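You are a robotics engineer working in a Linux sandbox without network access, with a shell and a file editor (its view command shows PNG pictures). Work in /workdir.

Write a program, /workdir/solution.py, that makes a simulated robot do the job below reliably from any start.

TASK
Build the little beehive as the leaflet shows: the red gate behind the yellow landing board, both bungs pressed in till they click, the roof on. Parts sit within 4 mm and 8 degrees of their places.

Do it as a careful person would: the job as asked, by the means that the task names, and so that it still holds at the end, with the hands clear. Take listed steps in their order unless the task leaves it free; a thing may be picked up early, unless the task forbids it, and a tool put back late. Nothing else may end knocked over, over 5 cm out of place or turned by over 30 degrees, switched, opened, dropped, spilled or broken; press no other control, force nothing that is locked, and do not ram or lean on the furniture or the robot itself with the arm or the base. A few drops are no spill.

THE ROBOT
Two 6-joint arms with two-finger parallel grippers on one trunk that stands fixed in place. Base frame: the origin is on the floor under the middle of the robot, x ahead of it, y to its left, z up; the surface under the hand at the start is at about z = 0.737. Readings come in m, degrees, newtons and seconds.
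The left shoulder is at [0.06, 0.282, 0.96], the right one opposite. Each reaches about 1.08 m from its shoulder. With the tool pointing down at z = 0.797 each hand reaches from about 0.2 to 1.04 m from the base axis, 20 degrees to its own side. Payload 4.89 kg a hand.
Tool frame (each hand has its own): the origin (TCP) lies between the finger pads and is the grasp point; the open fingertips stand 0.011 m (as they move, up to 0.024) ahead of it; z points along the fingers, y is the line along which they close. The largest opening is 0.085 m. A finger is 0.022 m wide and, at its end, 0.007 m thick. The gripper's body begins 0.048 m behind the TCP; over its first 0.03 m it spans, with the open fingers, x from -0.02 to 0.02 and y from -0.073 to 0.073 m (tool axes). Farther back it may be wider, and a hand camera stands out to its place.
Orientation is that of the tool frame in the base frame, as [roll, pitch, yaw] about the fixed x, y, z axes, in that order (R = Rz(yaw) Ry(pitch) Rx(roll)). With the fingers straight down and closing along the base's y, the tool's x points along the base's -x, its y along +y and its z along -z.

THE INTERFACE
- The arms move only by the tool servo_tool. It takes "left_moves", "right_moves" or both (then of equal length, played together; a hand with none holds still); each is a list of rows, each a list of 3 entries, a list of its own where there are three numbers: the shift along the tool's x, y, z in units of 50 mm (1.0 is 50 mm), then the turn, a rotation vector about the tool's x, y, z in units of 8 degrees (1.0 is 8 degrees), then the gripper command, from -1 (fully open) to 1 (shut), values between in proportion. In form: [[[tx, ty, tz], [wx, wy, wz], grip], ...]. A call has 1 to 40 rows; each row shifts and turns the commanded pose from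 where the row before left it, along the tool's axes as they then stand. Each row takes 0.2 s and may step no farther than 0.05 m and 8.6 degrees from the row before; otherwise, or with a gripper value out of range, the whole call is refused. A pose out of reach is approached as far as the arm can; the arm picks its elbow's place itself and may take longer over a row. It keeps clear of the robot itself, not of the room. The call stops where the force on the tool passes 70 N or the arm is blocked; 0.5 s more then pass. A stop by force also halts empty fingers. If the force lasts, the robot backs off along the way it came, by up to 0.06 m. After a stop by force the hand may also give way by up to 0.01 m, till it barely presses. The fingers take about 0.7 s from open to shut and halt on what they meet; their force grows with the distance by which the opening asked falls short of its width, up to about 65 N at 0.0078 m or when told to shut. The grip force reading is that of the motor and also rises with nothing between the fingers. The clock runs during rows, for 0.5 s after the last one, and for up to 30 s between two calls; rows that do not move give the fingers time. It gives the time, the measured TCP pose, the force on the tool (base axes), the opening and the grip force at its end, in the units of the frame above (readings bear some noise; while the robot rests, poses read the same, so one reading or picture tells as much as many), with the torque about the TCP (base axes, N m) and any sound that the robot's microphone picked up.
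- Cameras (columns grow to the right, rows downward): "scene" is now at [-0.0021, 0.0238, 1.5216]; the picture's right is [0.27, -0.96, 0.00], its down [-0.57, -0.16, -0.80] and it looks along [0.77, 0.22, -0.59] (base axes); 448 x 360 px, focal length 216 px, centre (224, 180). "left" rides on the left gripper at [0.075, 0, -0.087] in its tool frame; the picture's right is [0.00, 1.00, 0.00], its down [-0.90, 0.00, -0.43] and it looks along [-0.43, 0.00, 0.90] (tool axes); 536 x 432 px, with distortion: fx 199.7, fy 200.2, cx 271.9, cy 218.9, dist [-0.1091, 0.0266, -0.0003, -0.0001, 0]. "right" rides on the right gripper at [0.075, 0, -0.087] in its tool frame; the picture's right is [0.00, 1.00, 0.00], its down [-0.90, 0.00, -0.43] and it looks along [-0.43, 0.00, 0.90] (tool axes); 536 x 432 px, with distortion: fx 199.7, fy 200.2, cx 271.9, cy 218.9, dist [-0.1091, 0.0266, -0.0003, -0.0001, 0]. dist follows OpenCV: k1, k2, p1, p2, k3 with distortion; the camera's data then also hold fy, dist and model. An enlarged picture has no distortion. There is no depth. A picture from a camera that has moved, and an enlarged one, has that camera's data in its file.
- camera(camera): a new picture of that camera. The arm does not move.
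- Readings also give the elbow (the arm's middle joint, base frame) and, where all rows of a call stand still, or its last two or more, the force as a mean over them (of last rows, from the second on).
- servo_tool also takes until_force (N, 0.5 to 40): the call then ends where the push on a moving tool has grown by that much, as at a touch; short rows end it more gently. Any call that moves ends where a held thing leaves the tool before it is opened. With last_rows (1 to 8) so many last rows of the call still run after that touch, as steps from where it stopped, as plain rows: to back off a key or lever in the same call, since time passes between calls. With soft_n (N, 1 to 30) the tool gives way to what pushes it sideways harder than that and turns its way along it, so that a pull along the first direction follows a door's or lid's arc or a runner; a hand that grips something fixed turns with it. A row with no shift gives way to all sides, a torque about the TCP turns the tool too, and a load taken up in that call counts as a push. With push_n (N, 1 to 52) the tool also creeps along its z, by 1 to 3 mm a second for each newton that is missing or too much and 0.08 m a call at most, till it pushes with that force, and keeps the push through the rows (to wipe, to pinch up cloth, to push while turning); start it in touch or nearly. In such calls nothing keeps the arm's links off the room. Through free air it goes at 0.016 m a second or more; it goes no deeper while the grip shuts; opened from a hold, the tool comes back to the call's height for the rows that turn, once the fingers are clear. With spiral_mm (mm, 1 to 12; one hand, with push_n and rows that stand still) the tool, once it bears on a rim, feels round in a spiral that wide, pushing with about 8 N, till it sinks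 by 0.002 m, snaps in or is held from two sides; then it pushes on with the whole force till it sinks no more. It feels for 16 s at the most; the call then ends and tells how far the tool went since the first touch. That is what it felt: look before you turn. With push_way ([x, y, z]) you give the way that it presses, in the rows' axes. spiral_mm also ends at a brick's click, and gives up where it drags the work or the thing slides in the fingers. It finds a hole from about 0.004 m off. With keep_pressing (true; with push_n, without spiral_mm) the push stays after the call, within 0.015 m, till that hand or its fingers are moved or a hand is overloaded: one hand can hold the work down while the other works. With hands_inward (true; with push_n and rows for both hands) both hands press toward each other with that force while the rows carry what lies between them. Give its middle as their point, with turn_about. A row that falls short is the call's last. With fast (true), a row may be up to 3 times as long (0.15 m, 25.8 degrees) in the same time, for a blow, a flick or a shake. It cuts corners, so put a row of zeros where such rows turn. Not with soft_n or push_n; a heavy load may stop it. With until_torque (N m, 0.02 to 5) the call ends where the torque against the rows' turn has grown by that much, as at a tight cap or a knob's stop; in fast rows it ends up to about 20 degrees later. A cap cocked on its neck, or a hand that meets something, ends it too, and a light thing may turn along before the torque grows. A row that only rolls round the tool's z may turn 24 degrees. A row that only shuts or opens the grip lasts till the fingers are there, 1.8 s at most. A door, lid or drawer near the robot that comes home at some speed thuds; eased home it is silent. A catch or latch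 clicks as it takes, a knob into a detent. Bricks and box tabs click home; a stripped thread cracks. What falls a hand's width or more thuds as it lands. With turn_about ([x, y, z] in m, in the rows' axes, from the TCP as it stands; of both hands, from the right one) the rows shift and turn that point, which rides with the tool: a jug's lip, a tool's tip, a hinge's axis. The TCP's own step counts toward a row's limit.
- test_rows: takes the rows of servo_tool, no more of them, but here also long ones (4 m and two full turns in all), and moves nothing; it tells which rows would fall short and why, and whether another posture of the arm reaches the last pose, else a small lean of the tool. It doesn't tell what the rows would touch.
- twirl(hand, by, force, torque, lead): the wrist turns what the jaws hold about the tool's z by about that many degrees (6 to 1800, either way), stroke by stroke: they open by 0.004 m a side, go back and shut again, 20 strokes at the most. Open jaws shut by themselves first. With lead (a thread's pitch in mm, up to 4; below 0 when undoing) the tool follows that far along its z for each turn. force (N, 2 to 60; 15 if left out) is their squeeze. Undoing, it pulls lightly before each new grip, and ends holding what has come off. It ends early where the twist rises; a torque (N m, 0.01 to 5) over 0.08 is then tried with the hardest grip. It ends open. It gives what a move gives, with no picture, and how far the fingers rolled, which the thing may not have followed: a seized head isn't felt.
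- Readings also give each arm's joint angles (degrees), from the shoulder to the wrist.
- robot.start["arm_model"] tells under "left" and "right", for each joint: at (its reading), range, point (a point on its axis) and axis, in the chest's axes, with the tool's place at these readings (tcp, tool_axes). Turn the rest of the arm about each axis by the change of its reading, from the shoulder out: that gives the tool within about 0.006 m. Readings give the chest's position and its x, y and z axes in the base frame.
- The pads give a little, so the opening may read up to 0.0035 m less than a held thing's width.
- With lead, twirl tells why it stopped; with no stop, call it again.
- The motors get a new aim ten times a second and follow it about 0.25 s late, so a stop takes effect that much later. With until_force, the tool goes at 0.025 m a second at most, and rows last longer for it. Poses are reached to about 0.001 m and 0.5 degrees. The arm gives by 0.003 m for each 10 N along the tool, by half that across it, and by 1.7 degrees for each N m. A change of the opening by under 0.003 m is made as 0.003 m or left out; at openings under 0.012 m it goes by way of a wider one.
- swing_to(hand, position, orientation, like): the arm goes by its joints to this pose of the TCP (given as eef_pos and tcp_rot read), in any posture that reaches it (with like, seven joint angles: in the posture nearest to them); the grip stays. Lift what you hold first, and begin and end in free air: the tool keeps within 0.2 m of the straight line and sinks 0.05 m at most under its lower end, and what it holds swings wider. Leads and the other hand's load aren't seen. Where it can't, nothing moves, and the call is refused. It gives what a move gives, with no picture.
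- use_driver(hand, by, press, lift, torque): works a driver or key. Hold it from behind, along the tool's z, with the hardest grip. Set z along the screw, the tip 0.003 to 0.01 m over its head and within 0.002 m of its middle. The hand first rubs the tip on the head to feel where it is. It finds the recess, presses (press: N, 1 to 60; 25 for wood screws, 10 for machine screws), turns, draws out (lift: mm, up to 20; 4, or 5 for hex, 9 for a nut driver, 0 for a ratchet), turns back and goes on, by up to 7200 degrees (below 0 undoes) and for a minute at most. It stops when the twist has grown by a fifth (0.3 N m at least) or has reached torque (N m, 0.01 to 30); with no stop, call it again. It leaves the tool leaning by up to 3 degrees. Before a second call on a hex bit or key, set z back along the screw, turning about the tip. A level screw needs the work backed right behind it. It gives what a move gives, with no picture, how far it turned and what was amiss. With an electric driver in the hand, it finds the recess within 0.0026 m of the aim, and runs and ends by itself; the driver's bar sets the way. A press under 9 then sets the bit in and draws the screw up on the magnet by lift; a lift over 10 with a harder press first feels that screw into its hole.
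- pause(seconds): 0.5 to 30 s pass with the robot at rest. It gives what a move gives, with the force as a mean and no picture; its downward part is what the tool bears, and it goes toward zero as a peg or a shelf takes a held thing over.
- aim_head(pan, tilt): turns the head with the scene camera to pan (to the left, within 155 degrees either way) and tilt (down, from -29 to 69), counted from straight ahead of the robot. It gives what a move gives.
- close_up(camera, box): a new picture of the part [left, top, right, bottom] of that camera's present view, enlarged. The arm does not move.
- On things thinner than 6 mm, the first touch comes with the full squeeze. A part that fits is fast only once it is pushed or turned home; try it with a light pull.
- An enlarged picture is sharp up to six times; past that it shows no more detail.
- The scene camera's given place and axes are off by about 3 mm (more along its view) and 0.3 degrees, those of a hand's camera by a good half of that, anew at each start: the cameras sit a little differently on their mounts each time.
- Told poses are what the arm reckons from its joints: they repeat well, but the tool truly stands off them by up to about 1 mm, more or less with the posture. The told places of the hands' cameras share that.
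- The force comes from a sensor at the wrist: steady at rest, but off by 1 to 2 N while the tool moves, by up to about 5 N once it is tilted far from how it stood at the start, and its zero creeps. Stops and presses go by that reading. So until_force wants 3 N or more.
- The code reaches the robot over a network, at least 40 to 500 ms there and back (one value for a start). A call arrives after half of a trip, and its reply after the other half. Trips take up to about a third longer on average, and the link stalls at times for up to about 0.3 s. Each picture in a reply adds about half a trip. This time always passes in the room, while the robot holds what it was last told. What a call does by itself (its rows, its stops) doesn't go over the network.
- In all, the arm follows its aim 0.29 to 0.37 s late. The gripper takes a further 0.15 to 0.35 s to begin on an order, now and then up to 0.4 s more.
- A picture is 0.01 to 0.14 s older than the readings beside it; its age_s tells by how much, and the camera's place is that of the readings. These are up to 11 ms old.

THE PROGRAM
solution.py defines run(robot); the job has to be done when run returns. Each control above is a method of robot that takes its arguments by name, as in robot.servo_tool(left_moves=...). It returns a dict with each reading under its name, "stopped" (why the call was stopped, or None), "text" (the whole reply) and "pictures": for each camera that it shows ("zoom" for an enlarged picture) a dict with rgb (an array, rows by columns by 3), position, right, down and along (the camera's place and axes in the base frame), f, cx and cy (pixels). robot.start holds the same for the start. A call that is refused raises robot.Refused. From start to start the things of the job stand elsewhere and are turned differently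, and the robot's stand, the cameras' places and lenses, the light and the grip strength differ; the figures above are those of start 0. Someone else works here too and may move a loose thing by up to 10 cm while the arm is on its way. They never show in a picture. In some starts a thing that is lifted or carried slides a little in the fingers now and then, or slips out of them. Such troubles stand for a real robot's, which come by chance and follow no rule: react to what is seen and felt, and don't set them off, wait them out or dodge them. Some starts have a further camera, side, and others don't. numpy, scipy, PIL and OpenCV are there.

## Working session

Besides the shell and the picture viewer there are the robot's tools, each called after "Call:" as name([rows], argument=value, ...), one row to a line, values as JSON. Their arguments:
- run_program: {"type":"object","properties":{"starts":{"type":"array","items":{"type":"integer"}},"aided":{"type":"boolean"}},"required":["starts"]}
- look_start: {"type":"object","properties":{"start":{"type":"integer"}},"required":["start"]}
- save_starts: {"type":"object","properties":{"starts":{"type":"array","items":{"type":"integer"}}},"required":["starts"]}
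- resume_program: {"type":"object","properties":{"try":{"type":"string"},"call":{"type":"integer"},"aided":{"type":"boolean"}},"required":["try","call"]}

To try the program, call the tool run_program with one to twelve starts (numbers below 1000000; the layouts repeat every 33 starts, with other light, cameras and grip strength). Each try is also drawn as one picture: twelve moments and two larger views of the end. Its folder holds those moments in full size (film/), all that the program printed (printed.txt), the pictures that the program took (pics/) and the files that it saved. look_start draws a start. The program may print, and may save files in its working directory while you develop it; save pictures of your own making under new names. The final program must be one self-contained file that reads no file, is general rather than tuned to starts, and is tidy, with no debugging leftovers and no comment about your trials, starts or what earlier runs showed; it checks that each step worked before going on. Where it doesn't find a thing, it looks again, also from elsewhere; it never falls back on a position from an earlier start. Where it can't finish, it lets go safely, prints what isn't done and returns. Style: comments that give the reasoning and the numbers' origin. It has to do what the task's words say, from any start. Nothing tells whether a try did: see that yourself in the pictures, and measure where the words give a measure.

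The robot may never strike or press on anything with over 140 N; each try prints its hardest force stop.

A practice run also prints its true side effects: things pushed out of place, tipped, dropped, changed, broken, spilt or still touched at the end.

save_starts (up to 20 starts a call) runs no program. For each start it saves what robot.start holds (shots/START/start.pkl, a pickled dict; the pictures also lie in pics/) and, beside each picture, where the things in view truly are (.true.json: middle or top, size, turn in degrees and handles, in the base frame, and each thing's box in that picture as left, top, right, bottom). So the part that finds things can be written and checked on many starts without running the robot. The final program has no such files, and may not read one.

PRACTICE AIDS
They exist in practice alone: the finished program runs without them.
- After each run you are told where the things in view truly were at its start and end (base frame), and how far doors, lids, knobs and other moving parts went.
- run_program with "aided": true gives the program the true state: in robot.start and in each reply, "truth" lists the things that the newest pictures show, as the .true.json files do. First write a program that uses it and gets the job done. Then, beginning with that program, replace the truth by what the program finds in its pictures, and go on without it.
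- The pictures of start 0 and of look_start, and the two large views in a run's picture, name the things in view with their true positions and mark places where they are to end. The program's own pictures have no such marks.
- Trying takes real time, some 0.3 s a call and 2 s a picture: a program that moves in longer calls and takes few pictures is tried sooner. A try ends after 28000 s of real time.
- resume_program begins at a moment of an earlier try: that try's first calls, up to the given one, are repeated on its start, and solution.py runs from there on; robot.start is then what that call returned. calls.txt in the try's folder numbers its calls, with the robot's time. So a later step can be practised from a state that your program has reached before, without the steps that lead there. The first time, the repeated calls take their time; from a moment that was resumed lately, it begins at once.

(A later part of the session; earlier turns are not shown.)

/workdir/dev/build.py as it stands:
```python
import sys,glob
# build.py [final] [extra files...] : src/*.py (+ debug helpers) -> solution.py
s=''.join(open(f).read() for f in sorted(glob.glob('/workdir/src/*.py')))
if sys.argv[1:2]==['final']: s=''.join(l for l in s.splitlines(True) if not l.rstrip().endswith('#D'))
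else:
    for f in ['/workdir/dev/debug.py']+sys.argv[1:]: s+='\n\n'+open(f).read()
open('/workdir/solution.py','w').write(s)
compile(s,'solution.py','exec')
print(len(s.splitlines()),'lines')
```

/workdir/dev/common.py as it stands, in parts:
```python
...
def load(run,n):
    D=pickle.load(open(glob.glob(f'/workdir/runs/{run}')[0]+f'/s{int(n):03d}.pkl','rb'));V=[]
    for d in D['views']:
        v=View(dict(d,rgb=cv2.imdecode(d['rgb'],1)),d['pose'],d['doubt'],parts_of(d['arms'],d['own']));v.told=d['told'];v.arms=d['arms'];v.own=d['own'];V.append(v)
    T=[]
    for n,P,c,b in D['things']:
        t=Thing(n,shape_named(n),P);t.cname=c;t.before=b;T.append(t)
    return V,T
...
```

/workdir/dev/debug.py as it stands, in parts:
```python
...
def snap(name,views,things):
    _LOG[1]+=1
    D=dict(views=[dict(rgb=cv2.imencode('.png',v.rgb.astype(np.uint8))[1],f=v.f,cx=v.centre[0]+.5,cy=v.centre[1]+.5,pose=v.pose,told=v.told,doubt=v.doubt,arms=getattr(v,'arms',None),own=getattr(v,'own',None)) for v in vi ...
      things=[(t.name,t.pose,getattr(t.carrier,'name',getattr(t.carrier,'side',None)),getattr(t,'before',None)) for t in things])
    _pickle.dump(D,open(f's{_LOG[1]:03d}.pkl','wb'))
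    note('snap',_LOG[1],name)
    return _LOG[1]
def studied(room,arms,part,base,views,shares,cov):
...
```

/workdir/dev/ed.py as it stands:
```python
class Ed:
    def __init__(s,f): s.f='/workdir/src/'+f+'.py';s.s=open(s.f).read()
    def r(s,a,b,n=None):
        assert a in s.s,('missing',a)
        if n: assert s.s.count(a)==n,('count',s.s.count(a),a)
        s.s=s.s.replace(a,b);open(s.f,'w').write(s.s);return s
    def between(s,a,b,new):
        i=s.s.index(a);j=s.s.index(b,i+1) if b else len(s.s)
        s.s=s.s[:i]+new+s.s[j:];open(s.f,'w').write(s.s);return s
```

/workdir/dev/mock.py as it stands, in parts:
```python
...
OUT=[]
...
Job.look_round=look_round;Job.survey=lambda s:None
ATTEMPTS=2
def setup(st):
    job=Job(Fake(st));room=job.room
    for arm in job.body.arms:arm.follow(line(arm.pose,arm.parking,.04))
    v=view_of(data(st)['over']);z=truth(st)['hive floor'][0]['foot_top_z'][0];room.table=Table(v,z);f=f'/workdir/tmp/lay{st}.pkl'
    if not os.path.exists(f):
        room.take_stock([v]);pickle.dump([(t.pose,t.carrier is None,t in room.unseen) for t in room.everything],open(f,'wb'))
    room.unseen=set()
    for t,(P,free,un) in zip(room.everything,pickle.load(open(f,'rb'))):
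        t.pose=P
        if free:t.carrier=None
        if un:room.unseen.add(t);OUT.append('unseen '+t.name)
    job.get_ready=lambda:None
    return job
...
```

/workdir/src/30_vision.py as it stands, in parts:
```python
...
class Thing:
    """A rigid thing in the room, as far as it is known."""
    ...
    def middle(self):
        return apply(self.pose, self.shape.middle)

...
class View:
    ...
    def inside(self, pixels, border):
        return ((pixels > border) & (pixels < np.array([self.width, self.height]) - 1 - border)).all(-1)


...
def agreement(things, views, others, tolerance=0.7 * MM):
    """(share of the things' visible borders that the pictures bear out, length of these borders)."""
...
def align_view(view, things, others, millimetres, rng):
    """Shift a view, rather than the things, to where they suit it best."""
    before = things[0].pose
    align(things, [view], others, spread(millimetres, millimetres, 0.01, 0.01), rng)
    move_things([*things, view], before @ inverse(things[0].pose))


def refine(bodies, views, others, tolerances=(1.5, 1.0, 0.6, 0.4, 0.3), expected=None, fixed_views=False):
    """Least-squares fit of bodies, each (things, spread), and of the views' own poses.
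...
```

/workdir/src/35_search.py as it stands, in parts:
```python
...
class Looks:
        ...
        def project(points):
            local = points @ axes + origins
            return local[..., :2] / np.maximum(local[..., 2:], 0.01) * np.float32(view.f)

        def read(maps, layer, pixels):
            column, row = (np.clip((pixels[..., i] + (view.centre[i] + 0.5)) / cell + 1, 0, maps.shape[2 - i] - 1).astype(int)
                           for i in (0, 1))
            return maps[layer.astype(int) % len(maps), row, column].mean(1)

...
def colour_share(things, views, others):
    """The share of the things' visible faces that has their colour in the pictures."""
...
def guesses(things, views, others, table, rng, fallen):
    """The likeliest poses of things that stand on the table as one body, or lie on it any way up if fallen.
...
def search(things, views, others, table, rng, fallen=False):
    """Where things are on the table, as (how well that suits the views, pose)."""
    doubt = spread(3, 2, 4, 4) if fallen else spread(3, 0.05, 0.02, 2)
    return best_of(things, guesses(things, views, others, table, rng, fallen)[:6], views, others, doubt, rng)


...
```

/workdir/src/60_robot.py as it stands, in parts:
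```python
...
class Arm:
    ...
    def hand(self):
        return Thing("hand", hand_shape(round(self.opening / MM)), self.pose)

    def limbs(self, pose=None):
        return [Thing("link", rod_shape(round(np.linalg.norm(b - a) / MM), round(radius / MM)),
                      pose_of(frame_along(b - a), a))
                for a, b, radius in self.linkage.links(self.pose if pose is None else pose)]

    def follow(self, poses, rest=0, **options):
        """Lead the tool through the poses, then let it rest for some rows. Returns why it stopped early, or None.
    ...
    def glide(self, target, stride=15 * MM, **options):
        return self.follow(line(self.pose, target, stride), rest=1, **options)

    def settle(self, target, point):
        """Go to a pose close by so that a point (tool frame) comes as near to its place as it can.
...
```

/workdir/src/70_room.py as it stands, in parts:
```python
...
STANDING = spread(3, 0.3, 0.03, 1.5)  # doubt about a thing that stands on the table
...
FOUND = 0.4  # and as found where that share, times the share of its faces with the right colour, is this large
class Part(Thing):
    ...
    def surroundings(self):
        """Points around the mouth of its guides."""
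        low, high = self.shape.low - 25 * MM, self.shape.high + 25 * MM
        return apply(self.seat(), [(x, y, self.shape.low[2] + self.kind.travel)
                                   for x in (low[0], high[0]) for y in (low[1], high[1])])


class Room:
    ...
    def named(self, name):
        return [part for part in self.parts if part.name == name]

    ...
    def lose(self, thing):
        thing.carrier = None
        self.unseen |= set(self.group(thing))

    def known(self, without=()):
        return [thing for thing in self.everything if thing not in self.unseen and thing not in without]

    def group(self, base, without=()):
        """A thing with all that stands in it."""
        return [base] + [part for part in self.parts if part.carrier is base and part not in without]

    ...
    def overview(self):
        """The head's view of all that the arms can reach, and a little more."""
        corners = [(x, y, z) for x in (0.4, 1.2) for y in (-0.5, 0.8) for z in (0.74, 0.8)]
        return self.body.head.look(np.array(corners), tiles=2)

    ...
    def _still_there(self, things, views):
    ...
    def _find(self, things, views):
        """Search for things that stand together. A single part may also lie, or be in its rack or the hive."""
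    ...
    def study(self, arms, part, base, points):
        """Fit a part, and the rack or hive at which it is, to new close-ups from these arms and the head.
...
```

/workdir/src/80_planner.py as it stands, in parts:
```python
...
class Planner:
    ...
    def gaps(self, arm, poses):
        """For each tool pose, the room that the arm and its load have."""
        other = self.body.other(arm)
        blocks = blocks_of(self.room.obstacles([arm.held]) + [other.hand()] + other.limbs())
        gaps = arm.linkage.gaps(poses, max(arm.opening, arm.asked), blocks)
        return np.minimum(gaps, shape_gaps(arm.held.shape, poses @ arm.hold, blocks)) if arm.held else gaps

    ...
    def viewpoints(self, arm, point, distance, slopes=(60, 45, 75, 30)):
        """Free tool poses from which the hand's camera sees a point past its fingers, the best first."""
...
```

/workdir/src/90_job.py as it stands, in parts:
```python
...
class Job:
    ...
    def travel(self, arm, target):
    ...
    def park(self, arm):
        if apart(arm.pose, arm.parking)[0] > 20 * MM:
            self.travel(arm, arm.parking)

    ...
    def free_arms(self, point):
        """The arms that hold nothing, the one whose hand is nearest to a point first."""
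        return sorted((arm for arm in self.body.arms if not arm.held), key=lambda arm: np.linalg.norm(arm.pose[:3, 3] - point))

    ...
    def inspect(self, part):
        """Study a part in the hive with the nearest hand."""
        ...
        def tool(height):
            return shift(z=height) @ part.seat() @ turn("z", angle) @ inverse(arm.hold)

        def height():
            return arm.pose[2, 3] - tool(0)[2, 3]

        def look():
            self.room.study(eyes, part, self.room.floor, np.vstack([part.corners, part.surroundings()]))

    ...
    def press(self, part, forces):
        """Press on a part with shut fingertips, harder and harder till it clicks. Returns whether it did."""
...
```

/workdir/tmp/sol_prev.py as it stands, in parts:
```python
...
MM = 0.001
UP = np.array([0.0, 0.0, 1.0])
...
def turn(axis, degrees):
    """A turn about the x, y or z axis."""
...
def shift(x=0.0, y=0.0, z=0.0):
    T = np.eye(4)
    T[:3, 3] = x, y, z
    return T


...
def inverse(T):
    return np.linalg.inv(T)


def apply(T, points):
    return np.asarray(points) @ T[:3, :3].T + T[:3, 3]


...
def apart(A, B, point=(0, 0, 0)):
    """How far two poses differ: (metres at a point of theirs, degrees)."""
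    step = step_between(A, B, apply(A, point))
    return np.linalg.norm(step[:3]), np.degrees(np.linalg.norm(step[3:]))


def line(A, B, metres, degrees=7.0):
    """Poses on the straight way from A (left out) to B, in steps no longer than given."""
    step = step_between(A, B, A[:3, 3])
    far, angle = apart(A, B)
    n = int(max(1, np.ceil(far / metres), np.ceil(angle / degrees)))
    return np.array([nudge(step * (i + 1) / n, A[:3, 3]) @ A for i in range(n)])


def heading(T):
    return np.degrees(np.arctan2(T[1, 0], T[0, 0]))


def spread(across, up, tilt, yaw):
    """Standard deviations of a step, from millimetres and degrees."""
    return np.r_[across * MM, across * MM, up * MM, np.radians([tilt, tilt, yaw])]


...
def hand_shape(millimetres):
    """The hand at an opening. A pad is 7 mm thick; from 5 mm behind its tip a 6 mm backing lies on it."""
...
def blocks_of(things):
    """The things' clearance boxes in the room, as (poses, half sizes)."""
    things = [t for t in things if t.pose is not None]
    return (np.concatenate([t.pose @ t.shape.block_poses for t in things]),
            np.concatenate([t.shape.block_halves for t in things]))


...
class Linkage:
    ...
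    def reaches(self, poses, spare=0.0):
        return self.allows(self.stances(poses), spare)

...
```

View /workdir/tmp/m.png

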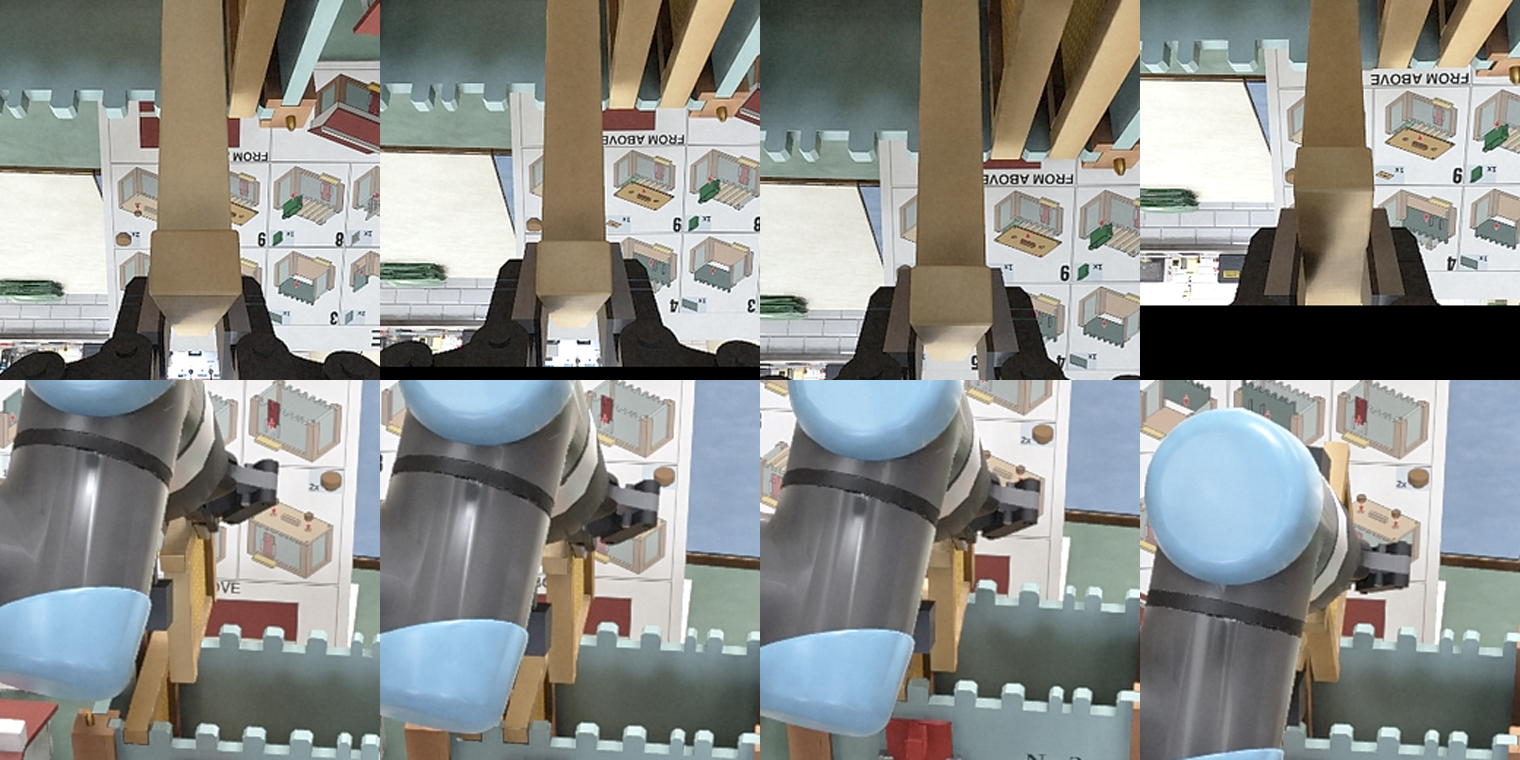

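```bash
cd /workdir && cat > tmp/e.py <<'EOF'
exec(open('/workdir/dev/ed.py').read())
e=Ed('50_grasps')
e.r('tight=0, slide=10,','tight=0, slide=13,',1)
e=Ed('35_search')
e.r('def guesses(things, views, others, table, rng, fallen):','def guesses(things, views, others, table, rng, fallen, near):',1)
e.r('''    wanted = {solid''','''    if near is not None:
        middles = middles[np.argsort(np.linalg.norm(middles - near, axis=1))[:12000]]  # about 15 cm round it
    wanted = {solid''',1)
e.r('def search(things, views, others, table, rng, fallen=False):','def search(things, views, others, table, rng, fallen=False, near=None):',1)
e.r('table, rng, fallen)[:6]','table, rng, fallen, near)[:6]',1)
e=Ed('70_room')
e.between('''        """Where it belongs, as the parts''','''    def surroundings''','''        """Where it belongs: upright, under the mouth of its guides as they stand now."""
        mouth = shift(z=self.shape.low[2] + self.kind.travel)
        mean = np.mean([anchor.pose @ inverse(anchor.home) @ self.home @ mouth for anchor in self.anchors], axis=0)
        return shift(*mean[:3, 3]) @ turn("z", heading(mean)) @ inverse(mouth)

    def misfit(self):
        """How its top, which shows best, is off its seat: (metres sideways, metres up, degrees)."""
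        seat, top = self.seat(), (*self.shape.middle[:2], self.shape.high[2])
        off = apply(self.pose, top) - apply(seat, top)
        if self.name == "bung":  # it is round
            angle = np.degrees(np.arccos(min(self.pose[2, 2], 1)))
        else:
            angle = min(apart(seat @ turn("z", a), self.pose)[1] for a in self.kind.turns)
        return np.hypot(*off[:2]), off[2], angle

''')
e.between('    def misfit(self, part):','    def lose(','')
e.r('''        self.table = None
''','''        self.table = self.gate_spot = None
''',1)
e.between('    def take_stock(','    def _still_there','''    def bases(self):
        """The things that stand by themselves; the large first, since what they explain is left out after them."""
        things = [self.wall_rack, self.frame_rack, *self.named("roof"), self.floor, *self.named("crown board"),
                  self.leaflet, *self.named("gate"), self.stand, *self.parts]
        return [thing for thing in dict.fromkeys(things) if thing.carrier is None]

    def take_stock(self, view):
        """Check the things on the table against a view, and search for those that are not where they were."""
        for base in self.bases():
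            if base not in self.unseen and not self._still_there(self.group(base), [view]):
                self.lose(base)
        self.find_missing([view])

    def find_missing(self, views):
        gate = self.named("gate")[0]
        for base in self.bases():
            if base in self.unseen:
                found = self._find(self.group(base), views)
                if base is self.stand is gate.carrier and not (found and colour_share([gate], views, self.known()) > 0.6):
                    self.lose(gate)  # it has been left beside its stand, or leaning on it
                    self.lose(self.stand)
                    self._find([gate], views)
                    self.gate_spot = gate.middle
                    self._find([self.stand], views)
        snap('stock', views, self.known())  #D

''')
e.r("        if share < 0.7: note(","        if share < 0.55: note(",1)
e.r('return share > 1.2 * SEEN or','return share > SEEN or',1)
e.r('''        options = [(*search(things, views, known, self.table, self.rng), None)]
''','''        near = self.gate_spot if first is self.stand else None  # bare, the stand looks like any piece of wood
        options = [(*search(things, views, known, self.table, self.rng, near=near), None)]
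''',1)
e.r('''        if quality > FOUND:
            first.carrier = carrier
            self.unseen -= set(things)
        return quality > FOUND
''','''        # One view alone cannot tell which way a flat thing leans.
        sure = quality > FOUND and (pose[2, 2] > 0.98 or sum(v.inside(v.project(first.middle)[0], 0) for v in views) > 1)
        if sure:
            first.carrier = carrier
            self.unseen -= set(things)
        return sure
''',1)
e.r('''            if agreement([part], views, known)[0] < share:
''','''            if agreement([part], views, known)[0] < share + 0.12:  # only a clear gain shows that it has slid
''',1)
e.between('''        guides = [anchor''','''        studied(self''','''        guides = [anchor for anchor in part.anchors if base and anchor.carrier is base]
        priors = [things[0].pose for things, _ in bodies] + [base.pose @ guide.home for guide in guides]
        if guides:
            bodies[1:] = [(self.group(base, [part, *guides]), STANDING)] + [([guide], PLAY) for guide in guides]
        refine(bodies, views, known, (0.8, 0.5, 0.35, 0.3), priors)
''')
e.r('refine(bodies, views, known, (0.3,)))  #D','refine(bodies, views, known, (0.3,), priors))  #D',1)
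e.r('''SEEN = 0.5 ''','''PLAY = spread(0.7, 0.2, 0.3, 0.3)  # about a wall in its grooves, or the crown board on its pins
SEEN = 0.5 ''',1)

e=Ed('80_planner')
e.between('    def viewpoints(','    # --- grasps','''    def viewpoints(self, arm, point, distance, slopes=(60, 45, 75, 30)):
        """Free tool poses from which the hand's camera sees a point past its fingers, the best first."""
        toward = point - arm.linkage.base
        ahead = np.degrees(np.arctan2(toward[1], toward[0]))
        poses = np.array([shift(*point) @ turn("z", ahead + aside) @ turn("y", 90 + slope) @ shift(z=-distance * farther)
                          @ shift(*-arm.camera.mount[:3, 3])
                          for farther in (1, 1.3, 1.7) for slope in slopes for aside in (0, -30, 30, -60, 60)])
        poses = poses[arm.linkage.reaches(poses, 10 * MM)]
        return poses[self.gaps(arm, poses) > 40 * MM] if len(poses) else poses

    def side_views(self, arm, point, lowest):
        """Viewpoints that face the other hand's load and leave that hand its way down to the lowest pose."""
        holder, poses = self.body.other(arm), self.viewpoints(arm, point, 0.28, slopes=(30, 45))
        way = [thing for pose in line(holder.pose, lowest, 40 * MM) for thing in [holder.hand(pose), *holder.limbs(pose)]]
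        poses = poses[arm.linkage.gaps(poses, arm.opening, blocks_of(way)) > 40 * MM] if len(poses) else poses
        return sorted(poses, key=lambda pose: -round(abs(pose[:3, 2] @ holder.pose[:3, 1]), 2))

''')
e=Ed('60_robot')
e.r('''    def hand(self):
        return Thing("hand", hand_shape(round(self.opening / MM)), self.pose)
''','''    def hand(self, pose=None):
        return Thing("hand", hand_shape(round(self.opening / MM)), self.pose if pose is None else pose)
''',1)

e=Ed('90_job')
e.between('    def watch(','    def free_arms','''    def go_to_any(self, arm, poses):
        """Go to the first of these poses to which there is a way. Returns whether there was one."""
        for pose in poses[:3]:
            if self.planner.way(arm, pose) is not None:
                self.travel(arm, pose)
                return True
        return False

    def watch(self, arm, point, distance, **options):
        return self.go_to_any(arm, self.planner.viewpoints(arm, point, distance, **options))

''')
e.r('self.room.take_stock([overview])','self.room.take_stock(overview)',1)
e.between('''        room.take_stock([room.overview()])''','''    def inspect''','''        overview = room.overview()
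        room.take_stock(overview)
        likeliest = [thing.middle[:2] for thing in room.bases() if thing in room.unseen]
        for x, y in [*likeliest, *itertools.product((0.85, 0.6), (0.15, 0.5, -0.15))]:  # these six cover the arms' reach
            if not room.unseen:
                break
            point = np.array([x, y, room.table.height])
            arm = min(self.free_arms(point), key=lambda arm: abs(arm.linkage.base[1] - y))
            if self.watch(arm, point, 0.38, slopes=(85, 70, 55)):
                view = arm.camera.look(point + 0.22 * np.array([(1, 1, 0), (1, -1, 0), (-1, 1, 0), (-1, -1, 0)]), tiles=2)
                if room.known():
                    align_view(view, room.known(), [], 1.5, room.rng)
                room.find_missing([overview, view])
                self.park(arm)

''')
e.r('return self.room.misfit(part)','return part.misfit()',1)
e.between('''        def look():''','''            note('off at''','''        def look():
            self.room.study(eyes, part, self.room.floor, np.vstack([part.corners, part.surroundings()]))

        def call_witness():
            """A hand's own camera sees a flat part edge on; the other hand's sees how it has swung between the pads."""
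            other = self.body.other(arm)
            if other not in eyes and self.go_to_any(other, self.planner.side_views(other, part.surroundings().mean(0), tool(0))):
                eyes.append(other)

        hold = arm.hold
        self.travel(arm, part.seat() @ kind.hover @ turn("z", angle) @ inverse(arm.hold))
        if self.planner.setbacks:
            call_witness()
        look()
        if np.abs(apply(arm.hold, kind.shape.corners) - apply(hold, kind.shape.corners)).max() > 3.5 * MM:
            call_witness()
            look()
        arm.follow([*line(arm.pose, tool(kind.travel + 18 * MM), 10 * MM), tool(entry)], rest=1, until_force=5)
        # Once inside its guides, a part that keeps rubbing may be pushed harder.
        for forces in ((5, 5), (5, 5), (5, 10), (5, 10, 15)):
            look()
            arm.settle(tool(entry), apply(arm.hold, UP * kind.shape.low[2]))
''')
e.r('''            for force in (5, 10, 15):  # once inside its guides, a part that rubs may be pushed harder
''','''            for force in forces:
''',1)
e.r('''            arm.glide(shift(z=entry - height()) @ arm.pose, 8 * MM)
''','''            arm.glide(shift(z=entry - height()) @ arm.pose, 8 * MM)
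            call_witness()
''',1)
e.between('''        aside, proud, angle = self.inspect(part)
        if part.kind.tight''','''    def press(''','''        aside, proud, angle = self.inspect(part)
        if part.kind.tight and aside < 4 * MM:
            clicked = self.press(part, (15, 30, 42, 52))  # push fits take up to 45 N
            aside, proud, angle = self.inspect(part)
            return aside < 3 * MM and proud < (2 if clicked else 0.7) * MM
        if proud > 2.5 * MM and aside < 3 * MM and angle < 8:
            self.press(part, (10,))
            aside, proud, angle = self.inspect(part)
        sits = aside < 3.5 * MM and proud < 3 * MM and angle < 5  # inside the 4 mm and 8 degrees asked for
        if sits and len(part.anchors) > 1:  # its notches fix a hanging part better than the little that shows of it
            part.pose = part.seat()
        return sits

''')
EOF
python3 tmp/e.py; sed -i 's/room.take_stock(\[v\])/room.take_stock(v)/' dev/mock.py
cat > tmp/t.py <<'EOF'
__name__='x';exec(open('/workdir/dev/mock.py').read())
def note(*a):print(*a)
job=setup(19);room=job.room
V,T=load('013_start19',4);V2,_=load('013_start19',23)
for t in room.everything:
    m=[u for u in T if u.name==t.name]
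    if m:t.pose=m[0].pose;T.remove(m[0])
g=room.named('gate')[0];g.carrier=room.stand;g.pose=room.stand.pose@g.stored;room.unseen={g,room.stand}
room.find_missing(V);print(room.unseen,room.stand.pose[:3,3])
room.find_missing(V+V2[:1]);print(room.unseen,g.middle,g.pose[2,2],room.stand.pose[:3,3])
EOF
python3 tmp/t.py
```

```text
search gate's stand [0.11, 0.07, 0.12, 0.1, 0.09, 0.11]
search gate [0.14, 0.09, 0.17, 0.12, 0.16, 0.12]
search gate [0.95, 0.95, 0.92, 0.83, 0.9, 0.39]
search gate's stand [0.19, 0.2, 0.21, 0.19, 0.18, 0.16]
{<x.Part object at 0x7f6330967410>, <x.Thing object at 0x7f6317494910>} [0.58 0.17 0.73]
search gate [0.09, 0.08, 0.12, 0.1, 0.08, 0.14]
search gate [0.9, 0.81, 0.91, 0.68, 0.77, 0.81]
search gate's stand [0.63, 0.66, 0.63, 0.63, 0.67, 0.08]
set() [0.56 0.2  0.76] 0.6968901522028353 [0.58 0.17 0.73]
```

```bash
cd /workdir && python3 - <<'EOF'
s=open('dev/mock.py').read()
s=s.replace("ATTEMPTS=2\n","""ATTEMPTS=2
if os.environ.get('WIT'):
    _l=Job.lower
    def lower(self,arm):
        self.planner.setbacks=1;_l(self,arm);self.planner.setbacks=0
    Job.lower=lower
    def st_(self,arms,part,base,pts):
        if base is self.floor and part.carrier is arms[0] and not OUT[-1].startswith('w'):OUT.append('w%.1f'%abs(arms[0].pose[:3,1]@arms[1].pose[:3,2]) if len(arms)>1 else 'w-')
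    Room.study=st_
""")
open('dev/mock.py','w').write(s)
EOF
export OMP_NUM_THREADS=1 WIT=1; (python3 dev/mock.py 9 10 15 0 > tmp/a.txt 2>&1 &  python3 dev/mock.py 2 5 14 17 > tmp/b.txt 2>&1; wait); cat tmp/a.txt tmp/b.txt | sed -E 's/([LR]+)[0-9.]+/\1/g'
```

```text
9 7s 0 L w0.9 L w0.8 L w0.6 L w0.8 LRL LRL RL w0.8 L w0.9 L w0.9 L w0.9 L w0.8 L w0.8 L w0.8 L w0.8 L w0.7 L w0.7 L w0.6 L w0.7
10 5s 0 L w0.9 L w0.8 L w0.7 L w0.7 L w0.9 R w0.9 R w0.9 R w0.9 R w0.8 R w0.8 R w0.8 R w0.8 L w0.7 L w0.8 L w0.8 L w0.7
15 6s 0 mv(0,0,27:3.6 b0) L w0.8 L w0.9 L w0.6 L w0.8 L w0.9 L w0.8 L w0.8 L w0.8 L w0.8 L w0.9 L w0.9 L w0.9 L w0.8 L w0.8 L w0.9 L w0.8
0 4s 0 L w0.8 L w0.9 L w0.7 L w0.7 L w0.8 L w0.8 L w0.9 L w0.9 R w0.9 R w0.9 R w0.9 R w0.9 L w0.7 L w0.8 L w0.9 L w0.7
2 5s 0 L w0.8 R w0.7 R w0.9 L w0.9 RL RL w0.8 L w0.8 L w0.8 L w0.8 L w0.8 R w0.9 R w0.9 R w0.9 L w0.9 L w0.8 L w0.8 L w0.9
5 5s 0 mv(0,0,27:3.5 b0) L w0.6 L w0.5 L w0.8 L w0.8 L w0.8 L w0.6 L w0.6 R w0.9 R w0.9 R w0.9 R w0.9 R w0.8 L w0.8 L w0.6 L w0.5 L w0.8
14 4s 0 L w0.6 R w0.8 L w0.8 L w0.8 LR LR w0.8 L w0.6 R w0.9 R w0.9 R w0.8 R w0.8 R w0.8 R w0.8 L w0.8 L w0.6 L w0.5 L w0.8
17 6s 0 mv(-20,-20,-18:3.5 b1) R w0.9 R w0.9 L w0.9 L w0.9 L w0.5 R w0.9 R w0.9 R w0.9 R w0.9 R w0.9 R w0.9 R w0.9 L w0.9 L w0.9 L w0.9 L w0.9
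```

```bash
cd /workdir && python3 dev/build.py
```

```text
2426 lines
```

Call:
run_program(starts=[5,19,9,17,4,6,8,11])

```text
start 5: the program ran to its end; ended at 917 s after 504 calls; force stops 0; side effects: none; picture: runs/014_start5/film.png
truly, at the start (base frame, m): hive floor middle [0.906, 0.151, 0.82], turned -96.0 degrees; end wall middle [0.73, -0.062, 0.814], turned -85.0 degrees; end wall middle [0.742, -0.198, 0.814], turned -85.0 degrees; plain long wall middle [0.691, -0.134, 0.814], turned -85.0 degrees; numbered long wall middle [0.643, -0.139, 0.814], turned -85.0 degrees; entrance gate middle [0.667, 0.071, 0.802], turned -105.0 degrees; wax frame middle [0.889, -0.064, 0.826], turned -81.0 degrees; wax frame middle [0.894, -0.098, 0.826], turned -81.0 degrees; wax frame middle [0.9, -0.131, 0.826], turned -81.0 degrees; wax frame middle [0.905, -0.165, 0.826], turned -81.0 degrees; wax frame middle [0.911, -0.199, 0.826], turned -81.0 degrees; queen excluder middle [0.916, -0.23, 0.82], turned -81.0 degrees; syrup feeder middle [0.923, -0.27, 0.826], turned -81.0 degrees; crown board middle [0.71, 0.418, 0.761], turned -90.0 degrees; hive roof middle [0.907, 0.473, 0.79], turned -89.0 degrees; cork bung middle [0.76, 0.185, 0.759], turned -97.0 degrees
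truly, at the end (base frame, m): hive floor middle [0.894, 0.144, 0.82], turned -79.0 degrees; end wall middle [0.887, 0.259, 0.825], turned -169.0 degrees; end wall middle [0.93, 0.036, 0.825], turned 11.0 degrees; plain long wall middle [0.969, 0.16, 0.824], turned -79.0 degrees; numbered long wall middle [0.845, 0.136, 0.824], turned -79.0 degrees; entrance gate middle [0.824, 0.172, 0.812], turned -79.0 degrees; wax frame middle [0.897, 0.203, 0.832], turned -79.0 degrees; wax frame middle [0.904, 0.173, 0.832], turned -79.0 degrees; wax frame middle [0.91, 0.143, 0.832], turned -79.0 degrees; wax frame middle [0.916, 0.113, 0.832], turned -79.0 degrees; queen excluder middle [0.92, 0.092, 0.826], turned -79.0 degrees; syrup feeder middle [0.924, 0.069, 0.832], turned -79.0 degrees; crown board middle [0.909, 0.147, 0.894], turned 101.0 degrees; hive roof middle [0.909, 0.147, 0.914], turned -79.0 degrees; cork bung middle [0.923, 0.073, 0.893], turned -152.0 degrees; cork bung middle [0.895, 0.221, 0.893], turned 1.0 degrees
Setback: the bung does not sit right
Setback: the bung does not go in
The hive is built.

start 19: the program ran to its end; ended at 474 s after 291 calls; force stops 0; side effects: none; picture: runs/014_start19/film.png
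truly, at the start (base frame, m): hive floor middle [0.753, 0.283, 0.804], turned -79.0 degrees; end wall middle [0.687, 0.006, 0.798], turned -85.0 degrees; end wall middle [0.7, -0.129, 0.798], turned -85.0 degrees; plain long wall middle [0.649, -0.066, 0.798], turned -85.0 degrees; numbered long wall middle [0.6, -0.07, 0.798], turned -85.0 degrees; entrance gate middle [0.557, 0.196, 0.758], turned 36.0 degrees; wax frame middle [0.792, 0.078, 0.81], turned -50.0 degrees; wax frame middle [0.813, 0.052, 0.81], turned -50.0 degrees; wax frame middle [0.835, 0.026, 0.81], turned -50.0 degrees; wax frame middle [0.857, 0.0, 0.81], turned -50.0 degrees; wax frame middle [0.879, -0.026, 0.81], turned -50.0 degrees; queen excluder middle [0.899, -0.051, 0.804], turned -50.0 degrees; syrup feeder middle [0.925, -0.082, 0.81], turned -50.0 degrees; crown board middle [0.575, 0.557, 0.745], turned -79.0 degrees; hive roof middle [0.777, 0.619, 0.774], turned -84.0 degrees; cork bung middle [0.578, 0.368, 0.743], turned 25.0 degrees
truly, at the end (base frame, m): hive floor middle [0.753, 0.283, 0.804], turned -79.0 degrees; end wall middle [0.747, 0.397, 0.809], turned -169.0 degrees; end wall middle [0.79, 0.174, 0.809], turned -169.0 degrees; plain long wall middle [0.827, 0.297, 0.808], turned -79.0 degrees; numbered long wall middle [0.704, 0.274, 0.808], turned -79.0 degrees; entrance gate middle [0.606, 0.099, 0.741], turned 9.0 degrees; wax frame middle [0.792, 0.078, 0.81], turned -50.0 degrees; wax frame middle [0.813, 0.052, 0.81], turned -50.0 degrees; wax frame middle [0.835, 0.026, 0.81], turned -50.0 degrees; wax frame middle [0.857, 0.0, 0.81], turned -50.0 degrees; wax frame middle [0.879, -0.026, 0.81], turned -50.0 degrees; queen excluder middle [0.899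, -0.051, 0.804], turned -50.0 degrees; syrup feeder middle [0.925, -0.082, 0.81], turned -50.0 degrees; crown board middle [0.575, 0.557, 0.745], turned -79.0 degrees; hive roof middle [0.777, 0.619, 0.774], turned -84.0 degrees; cork bung middle [0.578, 0.368, 0.743], turned 25.0 degrees
Setback: the fingers missed the gate
Setback: the fingers missed the gate
Setback: the fingers missed the gate
Setback: the fingers missed the gate
Setback: the fingers missed the gate
Setback: the fingers missed the gate
Setback: the fingers missed the gate
Setback: the fingers missed the gate
Stopped: 8 attempts failed. Not done: gate, frame, frame, frame, frame, frame, excluder, feeder, crown board, bung, bung, roof

start 9: the program ran to its end; ended at 994 s after 469 calls; force stops 0; side effects: none; picture: runs/014_start9/film.png
truly, at the start (base frame, m): hive floor middle [0.895, 0.16, 0.808], turned 86.0 degrees; end wall middle [0.719, -0.077, 0.802], turned -86.0 degrees; end wall middle [0.728, -0.213, 0.802], turned -86.0 degrees; plain long wall middle [0.679, -0.148, 0.802], turned -86.0 degrees; numbered long wall middle [0.63, -0.151, 0.802], turned -86.0 degrees; entrance gate middle [0.742, 0.114, 0.79], turned -112.0 degrees; wax frame middle [0.899, -0.019, 0.814], turned -99.0 degrees; wax frame middle [0.893, -0.052, 0.814], turned -99.0 degrees; wax frame middle [0.888, -0.086, 0.814], turned -99.0 degrees; wax frame middle [0.882, -0.12, 0.814], turned -99.0 degrees; wax frame middle [0.877, -0.153, 0.814], turned -99.0 degrees; queen excluder middle [0.871, -0.185, 0.808], turned -99.0 degrees; syrup feeder middle [0.865, -0.224, 0.814], turned -99.0 degrees; crown board middle [0.697, 0.522, 0.749], turned -97.0 degrees; hive roof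 middle [0.905, 0.479, 0.778], turned -93.0 degrees; cork bung middle [0.622, 0.275, 0.747], turned -105.0 degrees
truly, at the end (base frame, m): hive floor middle [0.894, 0.16, 0.808], turned 86.0 degrees; end wall middle [0.871, 0.047, 0.812], turned -4.0 degrees; end wall middle [0.886, 0.275, 0.812], turned -4.0 degrees; plain long wall middle [0.818, 0.164, 0.812], turned 86.0 degrees; numbered long wall middle [0.944, 0.158, 0.812], turned 86.0 degrees; entrance gate middle [0.954, 0.117, 0.8], turned 86.0 degrees; wax frame middle [0.899, -0.019, 0.814], turned -99.0 degrees; wax frame middle [0.893, -0.052, 0.814], turned -99.0 degrees; wax frame middle [0.888, -0.086, 0.814], turned -99.0 degrees; wax frame middle [0.882, -0.12, 0.814], turned -99.0 degrees; wax frame middle [0.877, -0.153, 0.814], turned -99.0 degrees; queen excluder middle [0.871, -0.185, 0.808], turned -99.0 degrees; syrup feeder middle [0.865, -0.224, 0.814], turned -99.0 degrees; crown board middle [0.697, 0.522, 0.749], turned -97.0 degrees; hive roof middle [0.905, 0.479, 0.778], turned -93.0 degrees; cork bung middle [0.622, 0.275, 0.747], turned -105.0 degrees
Setback: the gate is not where it was
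Setback: the gate has not been found
Setback: the gate has not been found
Setback: the gate has not been found
Setback: the gate has not been found
Setback: the gate has not been found
Setback: the gate has not been found
Setback: the gate has not been found
Stopped: 8 attempts failed. Not done: gate, frame, frame, frame, frame, frame, excluder, feeder, crown board, bung, bung, roof

start 17: the program ran to its end; ended at 563 s after 312 calls; force stops 0; side effects: none; picture: runs/014_start17/film.png
truly, at the start (base frame, m): hive floor middle [0.86, 0.069, 0.809], turned -12.0 degrees; end wall middle [0.721, -0.213, 0.804], turned -95.0 degrees; end wall middle [0.708, -0.348, 0.804], turned -95.0 degrees; plain long wall middle [0.67, -0.276, 0.804], turned -95.0 degrees; numbered long wall middle [0.621, -0.272, 0.804], turned -95.0 degrees; entrance gate middle [0.647, -0.034, 0.791], turned -99.0 degrees; wax frame middle [0.837, -0.167, 0.815], turned -77.0 degrees; wax frame middle [0.845, -0.2, 0.815], turned -77.0 degrees; wax frame middle [0.853, -0.233, 0.815], turned -77.0 degrees; wax frame middle [0.861, -0.266, 0.815], turned -77.0 degrees; wax frame middle [0.869, -0.299, 0.815], turned -77.0 degrees; queen excluder middle [0.876, -0.331, 0.809], turned -77.0 degrees; syrup feeder middle [0.885, -0.37, 0.815], turned -77.0 degrees; crown board middle [0.699, 0.379, 0.75], turned -95.0 degrees; hive roof middle [0.923, 0.348, 0.78], turned -96.0 degrees; cork bung middle [0.689, 0.153, 0.748], turned -153.0 degrees
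truly, at the end (base frame, m): hive floor middle [0.837, 0.052, 0.809], turned -29.0 degrees; end wall middle [0.744, 0.121, 0.814], turned -119.0 degrees; end wall middle [0.944, 0.01, 0.814], turned -119.0 degrees; plain long wall middle [0.874, 0.118, 0.814], turned -29.0 degrees; numbered long wall middle [0.813, 0.008, 0.814], turned -29.0 degrees; entrance gate middle [0.772, 0.016, 0.801], turned -29.0 degrees; wax frame middle [0.768, 0.107, 0.821], turned -29.0 degrees; wax frame middle [0.796, 0.092, 0.821], turned -29.0 degrees; wax frame middle [0.823, 0.076, 0.821], turned -29.0 degrees; wax frame middle [0.844, -0.176, 0.873], turned -64.0 degrees; wax frame middle [0.869, -0.299, 0.815], turned -77.0 degrees; queen excluder middle [0.876, -0.331, 0.809], turned -77.0 degrees; syrup feeder middle [0.885, -0.37, 0.815], turned -77.0 degrees; crown board middle [0.699, 0.379, 0.75], turned -95.0 degrees; hive roof middle [0.923, 0.348, 0.78], turned -96.0 degrees; cork bung middle [0.689, 0.153, 0.748], turned -153.0 degrees
Setback: the frame slipped out of the fingers
Setback: the frame cannot be taken as planned
Setback: the frame cannot be taken as planned
Setback: the fingers missed the frame
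Setback: the fingers missed the frame
Setback: no arm can bring the frame to its place
Setback: no arm can bring the frame to its place
Setback: no arm can bring the frame to its place
Stopped: 8 attempts failed. Not done: frame, frame, excluder, feeder, crown board, bung, bung, roof

start 4: the program ran to its end; ended at 749 s after 401 calls; force stops 0; side effects: none; picture: runs/014_start4/film.png
truly, at the start (base frame, m): hive floor middle [0.718, 0.207, 0.819], turned 177.0 degrees; end wall middle [0.663, -0.083, 0.813], turned -88.0 degrees; end wall middle [0.668, -0.219, 0.813], turned -88.0 degrees; plain long wall middle [0.62, -0.153, 0.813], turned -88.0 degrees; numbered long wall middle [0.571, -0.155, 0.813], turned -88.0 degrees; entrance gate middle [0.482, 0.119, 0.801], turned -64.0 degrees; wax frame middle [0.792, 0.048, 0.825], turned -86.0 degrees; wax frame middle [0.794, 0.014, 0.825], turned -86.0 degrees; wax frame middle [0.796, -0.02, 0.825], turned -86.0 degrees; wax frame middle [0.798, -0.054, 0.825], turned -86.0 degrees; wax frame middle [0.8, -0.088, 0.825], turned -86.0 degrees; queen excluder middle [0.803, -0.12, 0.819], turned -86.0 degrees; syrup feeder middle [0.805, -0.16, 0.825], turned -86.0 degrees; crown board middle [0.533, 0.543, 0.76], turned -91.0 degrees; hive roof middle [0.741, 0.482, 0.789], turned -83.0 degrees; cork bung middle [0.583, 0.343, 0.758], turned -84.0 degrees
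truly, at the end (base frame, m): hive floor middle [0.719, 0.206, 0.819], turned 176.0 degrees; end wall middle [0.832, 0.183, 0.823], turned 86.0 degrees; end wall middle [0.604, 0.198, 0.823], turned 86.0 degrees; plain long wall middle [0.715, 0.13, 0.823], turned 176.0 degrees; numbered long wall middle [0.723, 0.256, 0.823], turned 176.0 degrees; entrance gate middle [0.764, 0.267, 0.811], turned 176.0 degrees; wax frame middle [0.805, 0.185, 0.831], turned 176.0 degrees; wax frame middle [0.775, 0.189, 0.831], turned 176.0 degrees; wax frame middle [0.744, 0.191, 0.831], turned 176.0 degrees; wax frame middle [0.713, 0.193, 0.831], turned 176.0 degrees; wax frame middle [0.682, 0.193, 0.831], turned 176.0 degrees; queen excluder middle [0.661, 0.194, 0.825], turned -3.0 degrees; syrup feeder middle [0.638, 0.195, 0.831], turned -4.0 degrees; crown board middle [0.718, 0.191, 0.893], turned 176.0 degrees; hive roof middle [0.718, 0.192, 0.912], turned -4.0 degrees; cork bung middle [0.643, 0.196, 0.892], turned -149.0 degrees
Setback: the roof slipped out of the fingers
The hive is built.

start 6: the program ran to its end; ended at 751 s after 426 calls; force stops 0; side effects: none; picture: runs/014_start6/film.png
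truly, at the start (base frame, m): hive floor middle [0.745, 0.186, 0.815], turned -89.0 degrees; end wall middle [0.775, -0.076, 0.809], turned -123.0 degrees; end wall middle [0.702, -0.191, 0.809], turned -123.0 degrees; plain long wall middle [0.701, -0.109, 0.809], turned -123.0 degrees; numbered long wall middle [0.659, -0.083, 0.809], turned -123.0 degrees; entrance gate middle [0.573, 0.094, 0.796], turned -76.0 degrees; wax frame middle [0.908, -0.015, 0.821], turned -90.0 degrees; wax frame middle [0.908, -0.049, 0.821], turned -90.0 degrees; wax frame middle [0.908, -0.083, 0.821], turned -90.0 degrees; wax frame middle [0.907, -0.117, 0.821], turned -90.0 degrees; wax frame middle [0.907, -0.151, 0.821], turned -90.0 degrees; queen excluder middle [0.907, -0.183, 0.815], turned -90.0 degrees; syrup feeder middle [0.907, -0.223, 0.821], turned -90.0 degrees; crown board middle [0.627, 0.508, 0.756], turned -85.0 degrees; hive roof middle [0.834, 0.515, 0.785], turned -91.0 degrees; cork bung middle [0.616, 0.259, 0.754], turned 87.0 degrees
truly, at the end (base frame, m): hive floor middle [0.745, 0.187, 0.815], turned -89.0 degrees; end wall middle [0.758, 0.301, 0.819], turned 1.0 degrees; end wall middle [0.762, 0.073, 0.819], turned -179.0 degrees; plain long wall middle [0.821, 0.189, 0.819], turned -89.0 degrees; numbered long wall middle [0.694, 0.187, 0.819], turned -89.0 degrees; entrance gate middle [0.681, 0.226, 0.807], turned -89.0 degrees; wax frame middle [0.758, 0.275, 0.827], turned -89.0 degrees; wax frame middle [0.759, 0.244, 0.827], turned -89.0 degrees; wax frame middle [0.759, 0.213, 0.827], turned -89.0 degrees; wax frame middle [0.76, 0.182, 0.827], turned -89.0 degrees; wax frame middle [0.761, 0.151, 0.827], turned -89.0 degrees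; queen excluder middle [0.761, 0.13, 0.821], turned -89.0 degrees; syrup feeder middle [0.76, 0.107, 0.827], turned -90.0 degrees; crown board middle [0.76, 0.188, 0.889], turned -89.0 degrees; hive roof middle [0.76, 0.188, 0.908], turned 91.0 degrees; cork bung middle [0.762, 0.113, 0.888], turned 102.0 degrees
The hive is built.

start 8: the program ran to its end; ended at 681 s after 379 calls; force stops 0; side effects: none; picture: runs/014_start8/film.png
truly, at the start (base frame, m): hive floor middle [0.803, 0.175, 0.817], turned -84.0 degrees; end wall middle [0.686, -0.114, 0.812], turned -93.0 degrees; end wall middle [0.678, -0.249, 0.812], turned -93.0 degrees; plain long wall middle [0.637, -0.179, 0.812], turned -93.0 degrees; numbered long wall middle [0.588, -0.176, 0.812], turned -93.0 degrees; entrance gate middle [0.617, 0.07, 0.799], turned -120.0 degrees; wax frame middle [0.923, -0.061, 0.823], turned -104.0 degrees; wax frame middle [0.914, -0.094, 0.823], turned -104.0 degrees; wax frame middle [0.906, -0.127, 0.823], turned -104.0 degrees; wax frame middle [0.898, -0.16, 0.823], turned -104.0 degrees; wax frame middle [0.89, -0.193, 0.823], turned -104.0 degrees; queen excluder middle [0.882, -0.224, 0.817], turned -104.0 degrees; syrup feeder middle [0.872, -0.263, 0.823], turned -104.0 degrees; crown board middle [0.559, 0.519, 0.758], turned -80.0 degrees; hive roof middle [0.787, 0.517, 0.788], turned -86.0 degrees; cork bung middle [0.663, 0.17, 0.756], turned -89.0 degrees
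truly, at the end (base frame, m): hive floor middle [0.802, 0.177, 0.817], turned -84.0 degrees; end wall middle [0.805, 0.291, 0.822], turned -174.0 degrees; end wall middle [0.828, 0.065, 0.822], turned -174.0 degrees; plain long wall middle [0.878, 0.185, 0.822], turned -84.0 degrees; numbered long wall middle [0.753, 0.173, 0.822], turned -84.0 degrees; entrance gate middle [0.736, 0.212, 0.809], turned -84.0 degrees; wax frame middle [0.807, 0.266, 0.829], turned -84.0 degrees; wax frame middle [0.818, 0.174, 0.829], turned -84.0 degrees; wax frame middle [0.821, 0.142, 0.829], turned -84.0 degrees; queen excluder middle [0.823, 0.122, 0.823], turned -84.0 degrees; syrup feeder middle [0.825, 0.098, 0.829], turned -84.0 degrees; crown board middle [0.818, 0.178, 0.891], turned -84.0 degrees; hive roof middle [0.818, 0.179, 0.911], turned 96.0 degrees; cork bung middle [0.81, 0.252, 0.89], turned -13.0 degrees; cork bung middle [0.826, 0.103, 0.891], turned -167.0 degrees
Setback: the fingers missed the bung
The hive is built.

start 11: the program ran to its end; ended at 885 s after 399 calls; force stops 0; side effects: none; picture: runs/014_start11/film.png
truly, at the start (base frame, m): hive floor middle [0.76, 0.083, 0.809], turned -99.0 degrees; end wall middle [0.759, -0.178, 0.803], turned -105.0 degrees; end wall middle [0.725, -0.31, 0.803], turned -105.0 degrees; plain long wall middle [0.698, -0.233, 0.803], turned -105.0 degrees; numbered long wall middle [0.651, -0.22, 0.803], turned -105.0 degrees; entrance gate middle [0.559, 0.016, 0.791], turned -82.0 degrees; wax frame middle [0.871, -0.112, 0.815], turned -83.0 degrees; wax frame middle [0.876, -0.145, 0.815], turned -83.0 degrees; wax frame middle [0.88, -0.179, 0.815], turned -83.0 degrees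; wax frame middle [0.884, -0.213, 0.815], turned -83.0 degrees; wax frame middle [0.889, -0.247, 0.815], turned -83.0 degrees; queen excluder middle [0.893, -0.278, 0.809], turned -83.0 degrees; syrup feeder middle [0.898, -0.318, 0.815], turned -83.0 degrees; crown board middle [0.614, 0.391, 0.75], turned -86.0 degrees; hive roof middle [0.824, 0.402, 0.779], turned -94.0 degrees; cork bung middle [0.578, 0.166, 0.748], turned -130.0 degrees
truly, at the end (base frame, m): hive floor middle [0.76, 0.083, 0.809], turned -99.0 degrees; end wall middle [0.791, 0.193, 0.814], turned 171.0 degrees; end wall middle [0.757, -0.032, 0.814], turned 171.0 degrees; plain long wall middle [0.835, 0.072, 0.813], turned -99.0 degrees; numbered long wall middle [0.71, 0.091, 0.813], turned -99.0 degrees; entrance gate middle [0.703, 0.132, 0.801], turned -99.0 degrees; wax frame middle [0.786, 0.168, 0.821], turned -99.0 degrees; wax frame middle [0.782, 0.137, 0.821], turned -99.0 degrees; wax frame middle [0.778, 0.106, 0.821], turned -99.0 degrees; wax frame middle [0.774, 0.076, 0.821], turned -99.0 degrees; wax frame middle [0.769, 0.045, 0.821], turned -99.0 degrees; queen excluder middle [0.765, 0.024, 0.815], turned -99.0 degrees; syrup feeder middle [0.761, 0.001, 0.821], turned -99.0 degrees; crown board middle [0.775, 0.081, 0.883], turned -99.0 degrees; hive roof middle [0.776, 0.081, 0.903], turned 82.0 degrees; cork bung middle [0.764, 0.007, 0.882], turned 71.0 degrees
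The hive is built.
```

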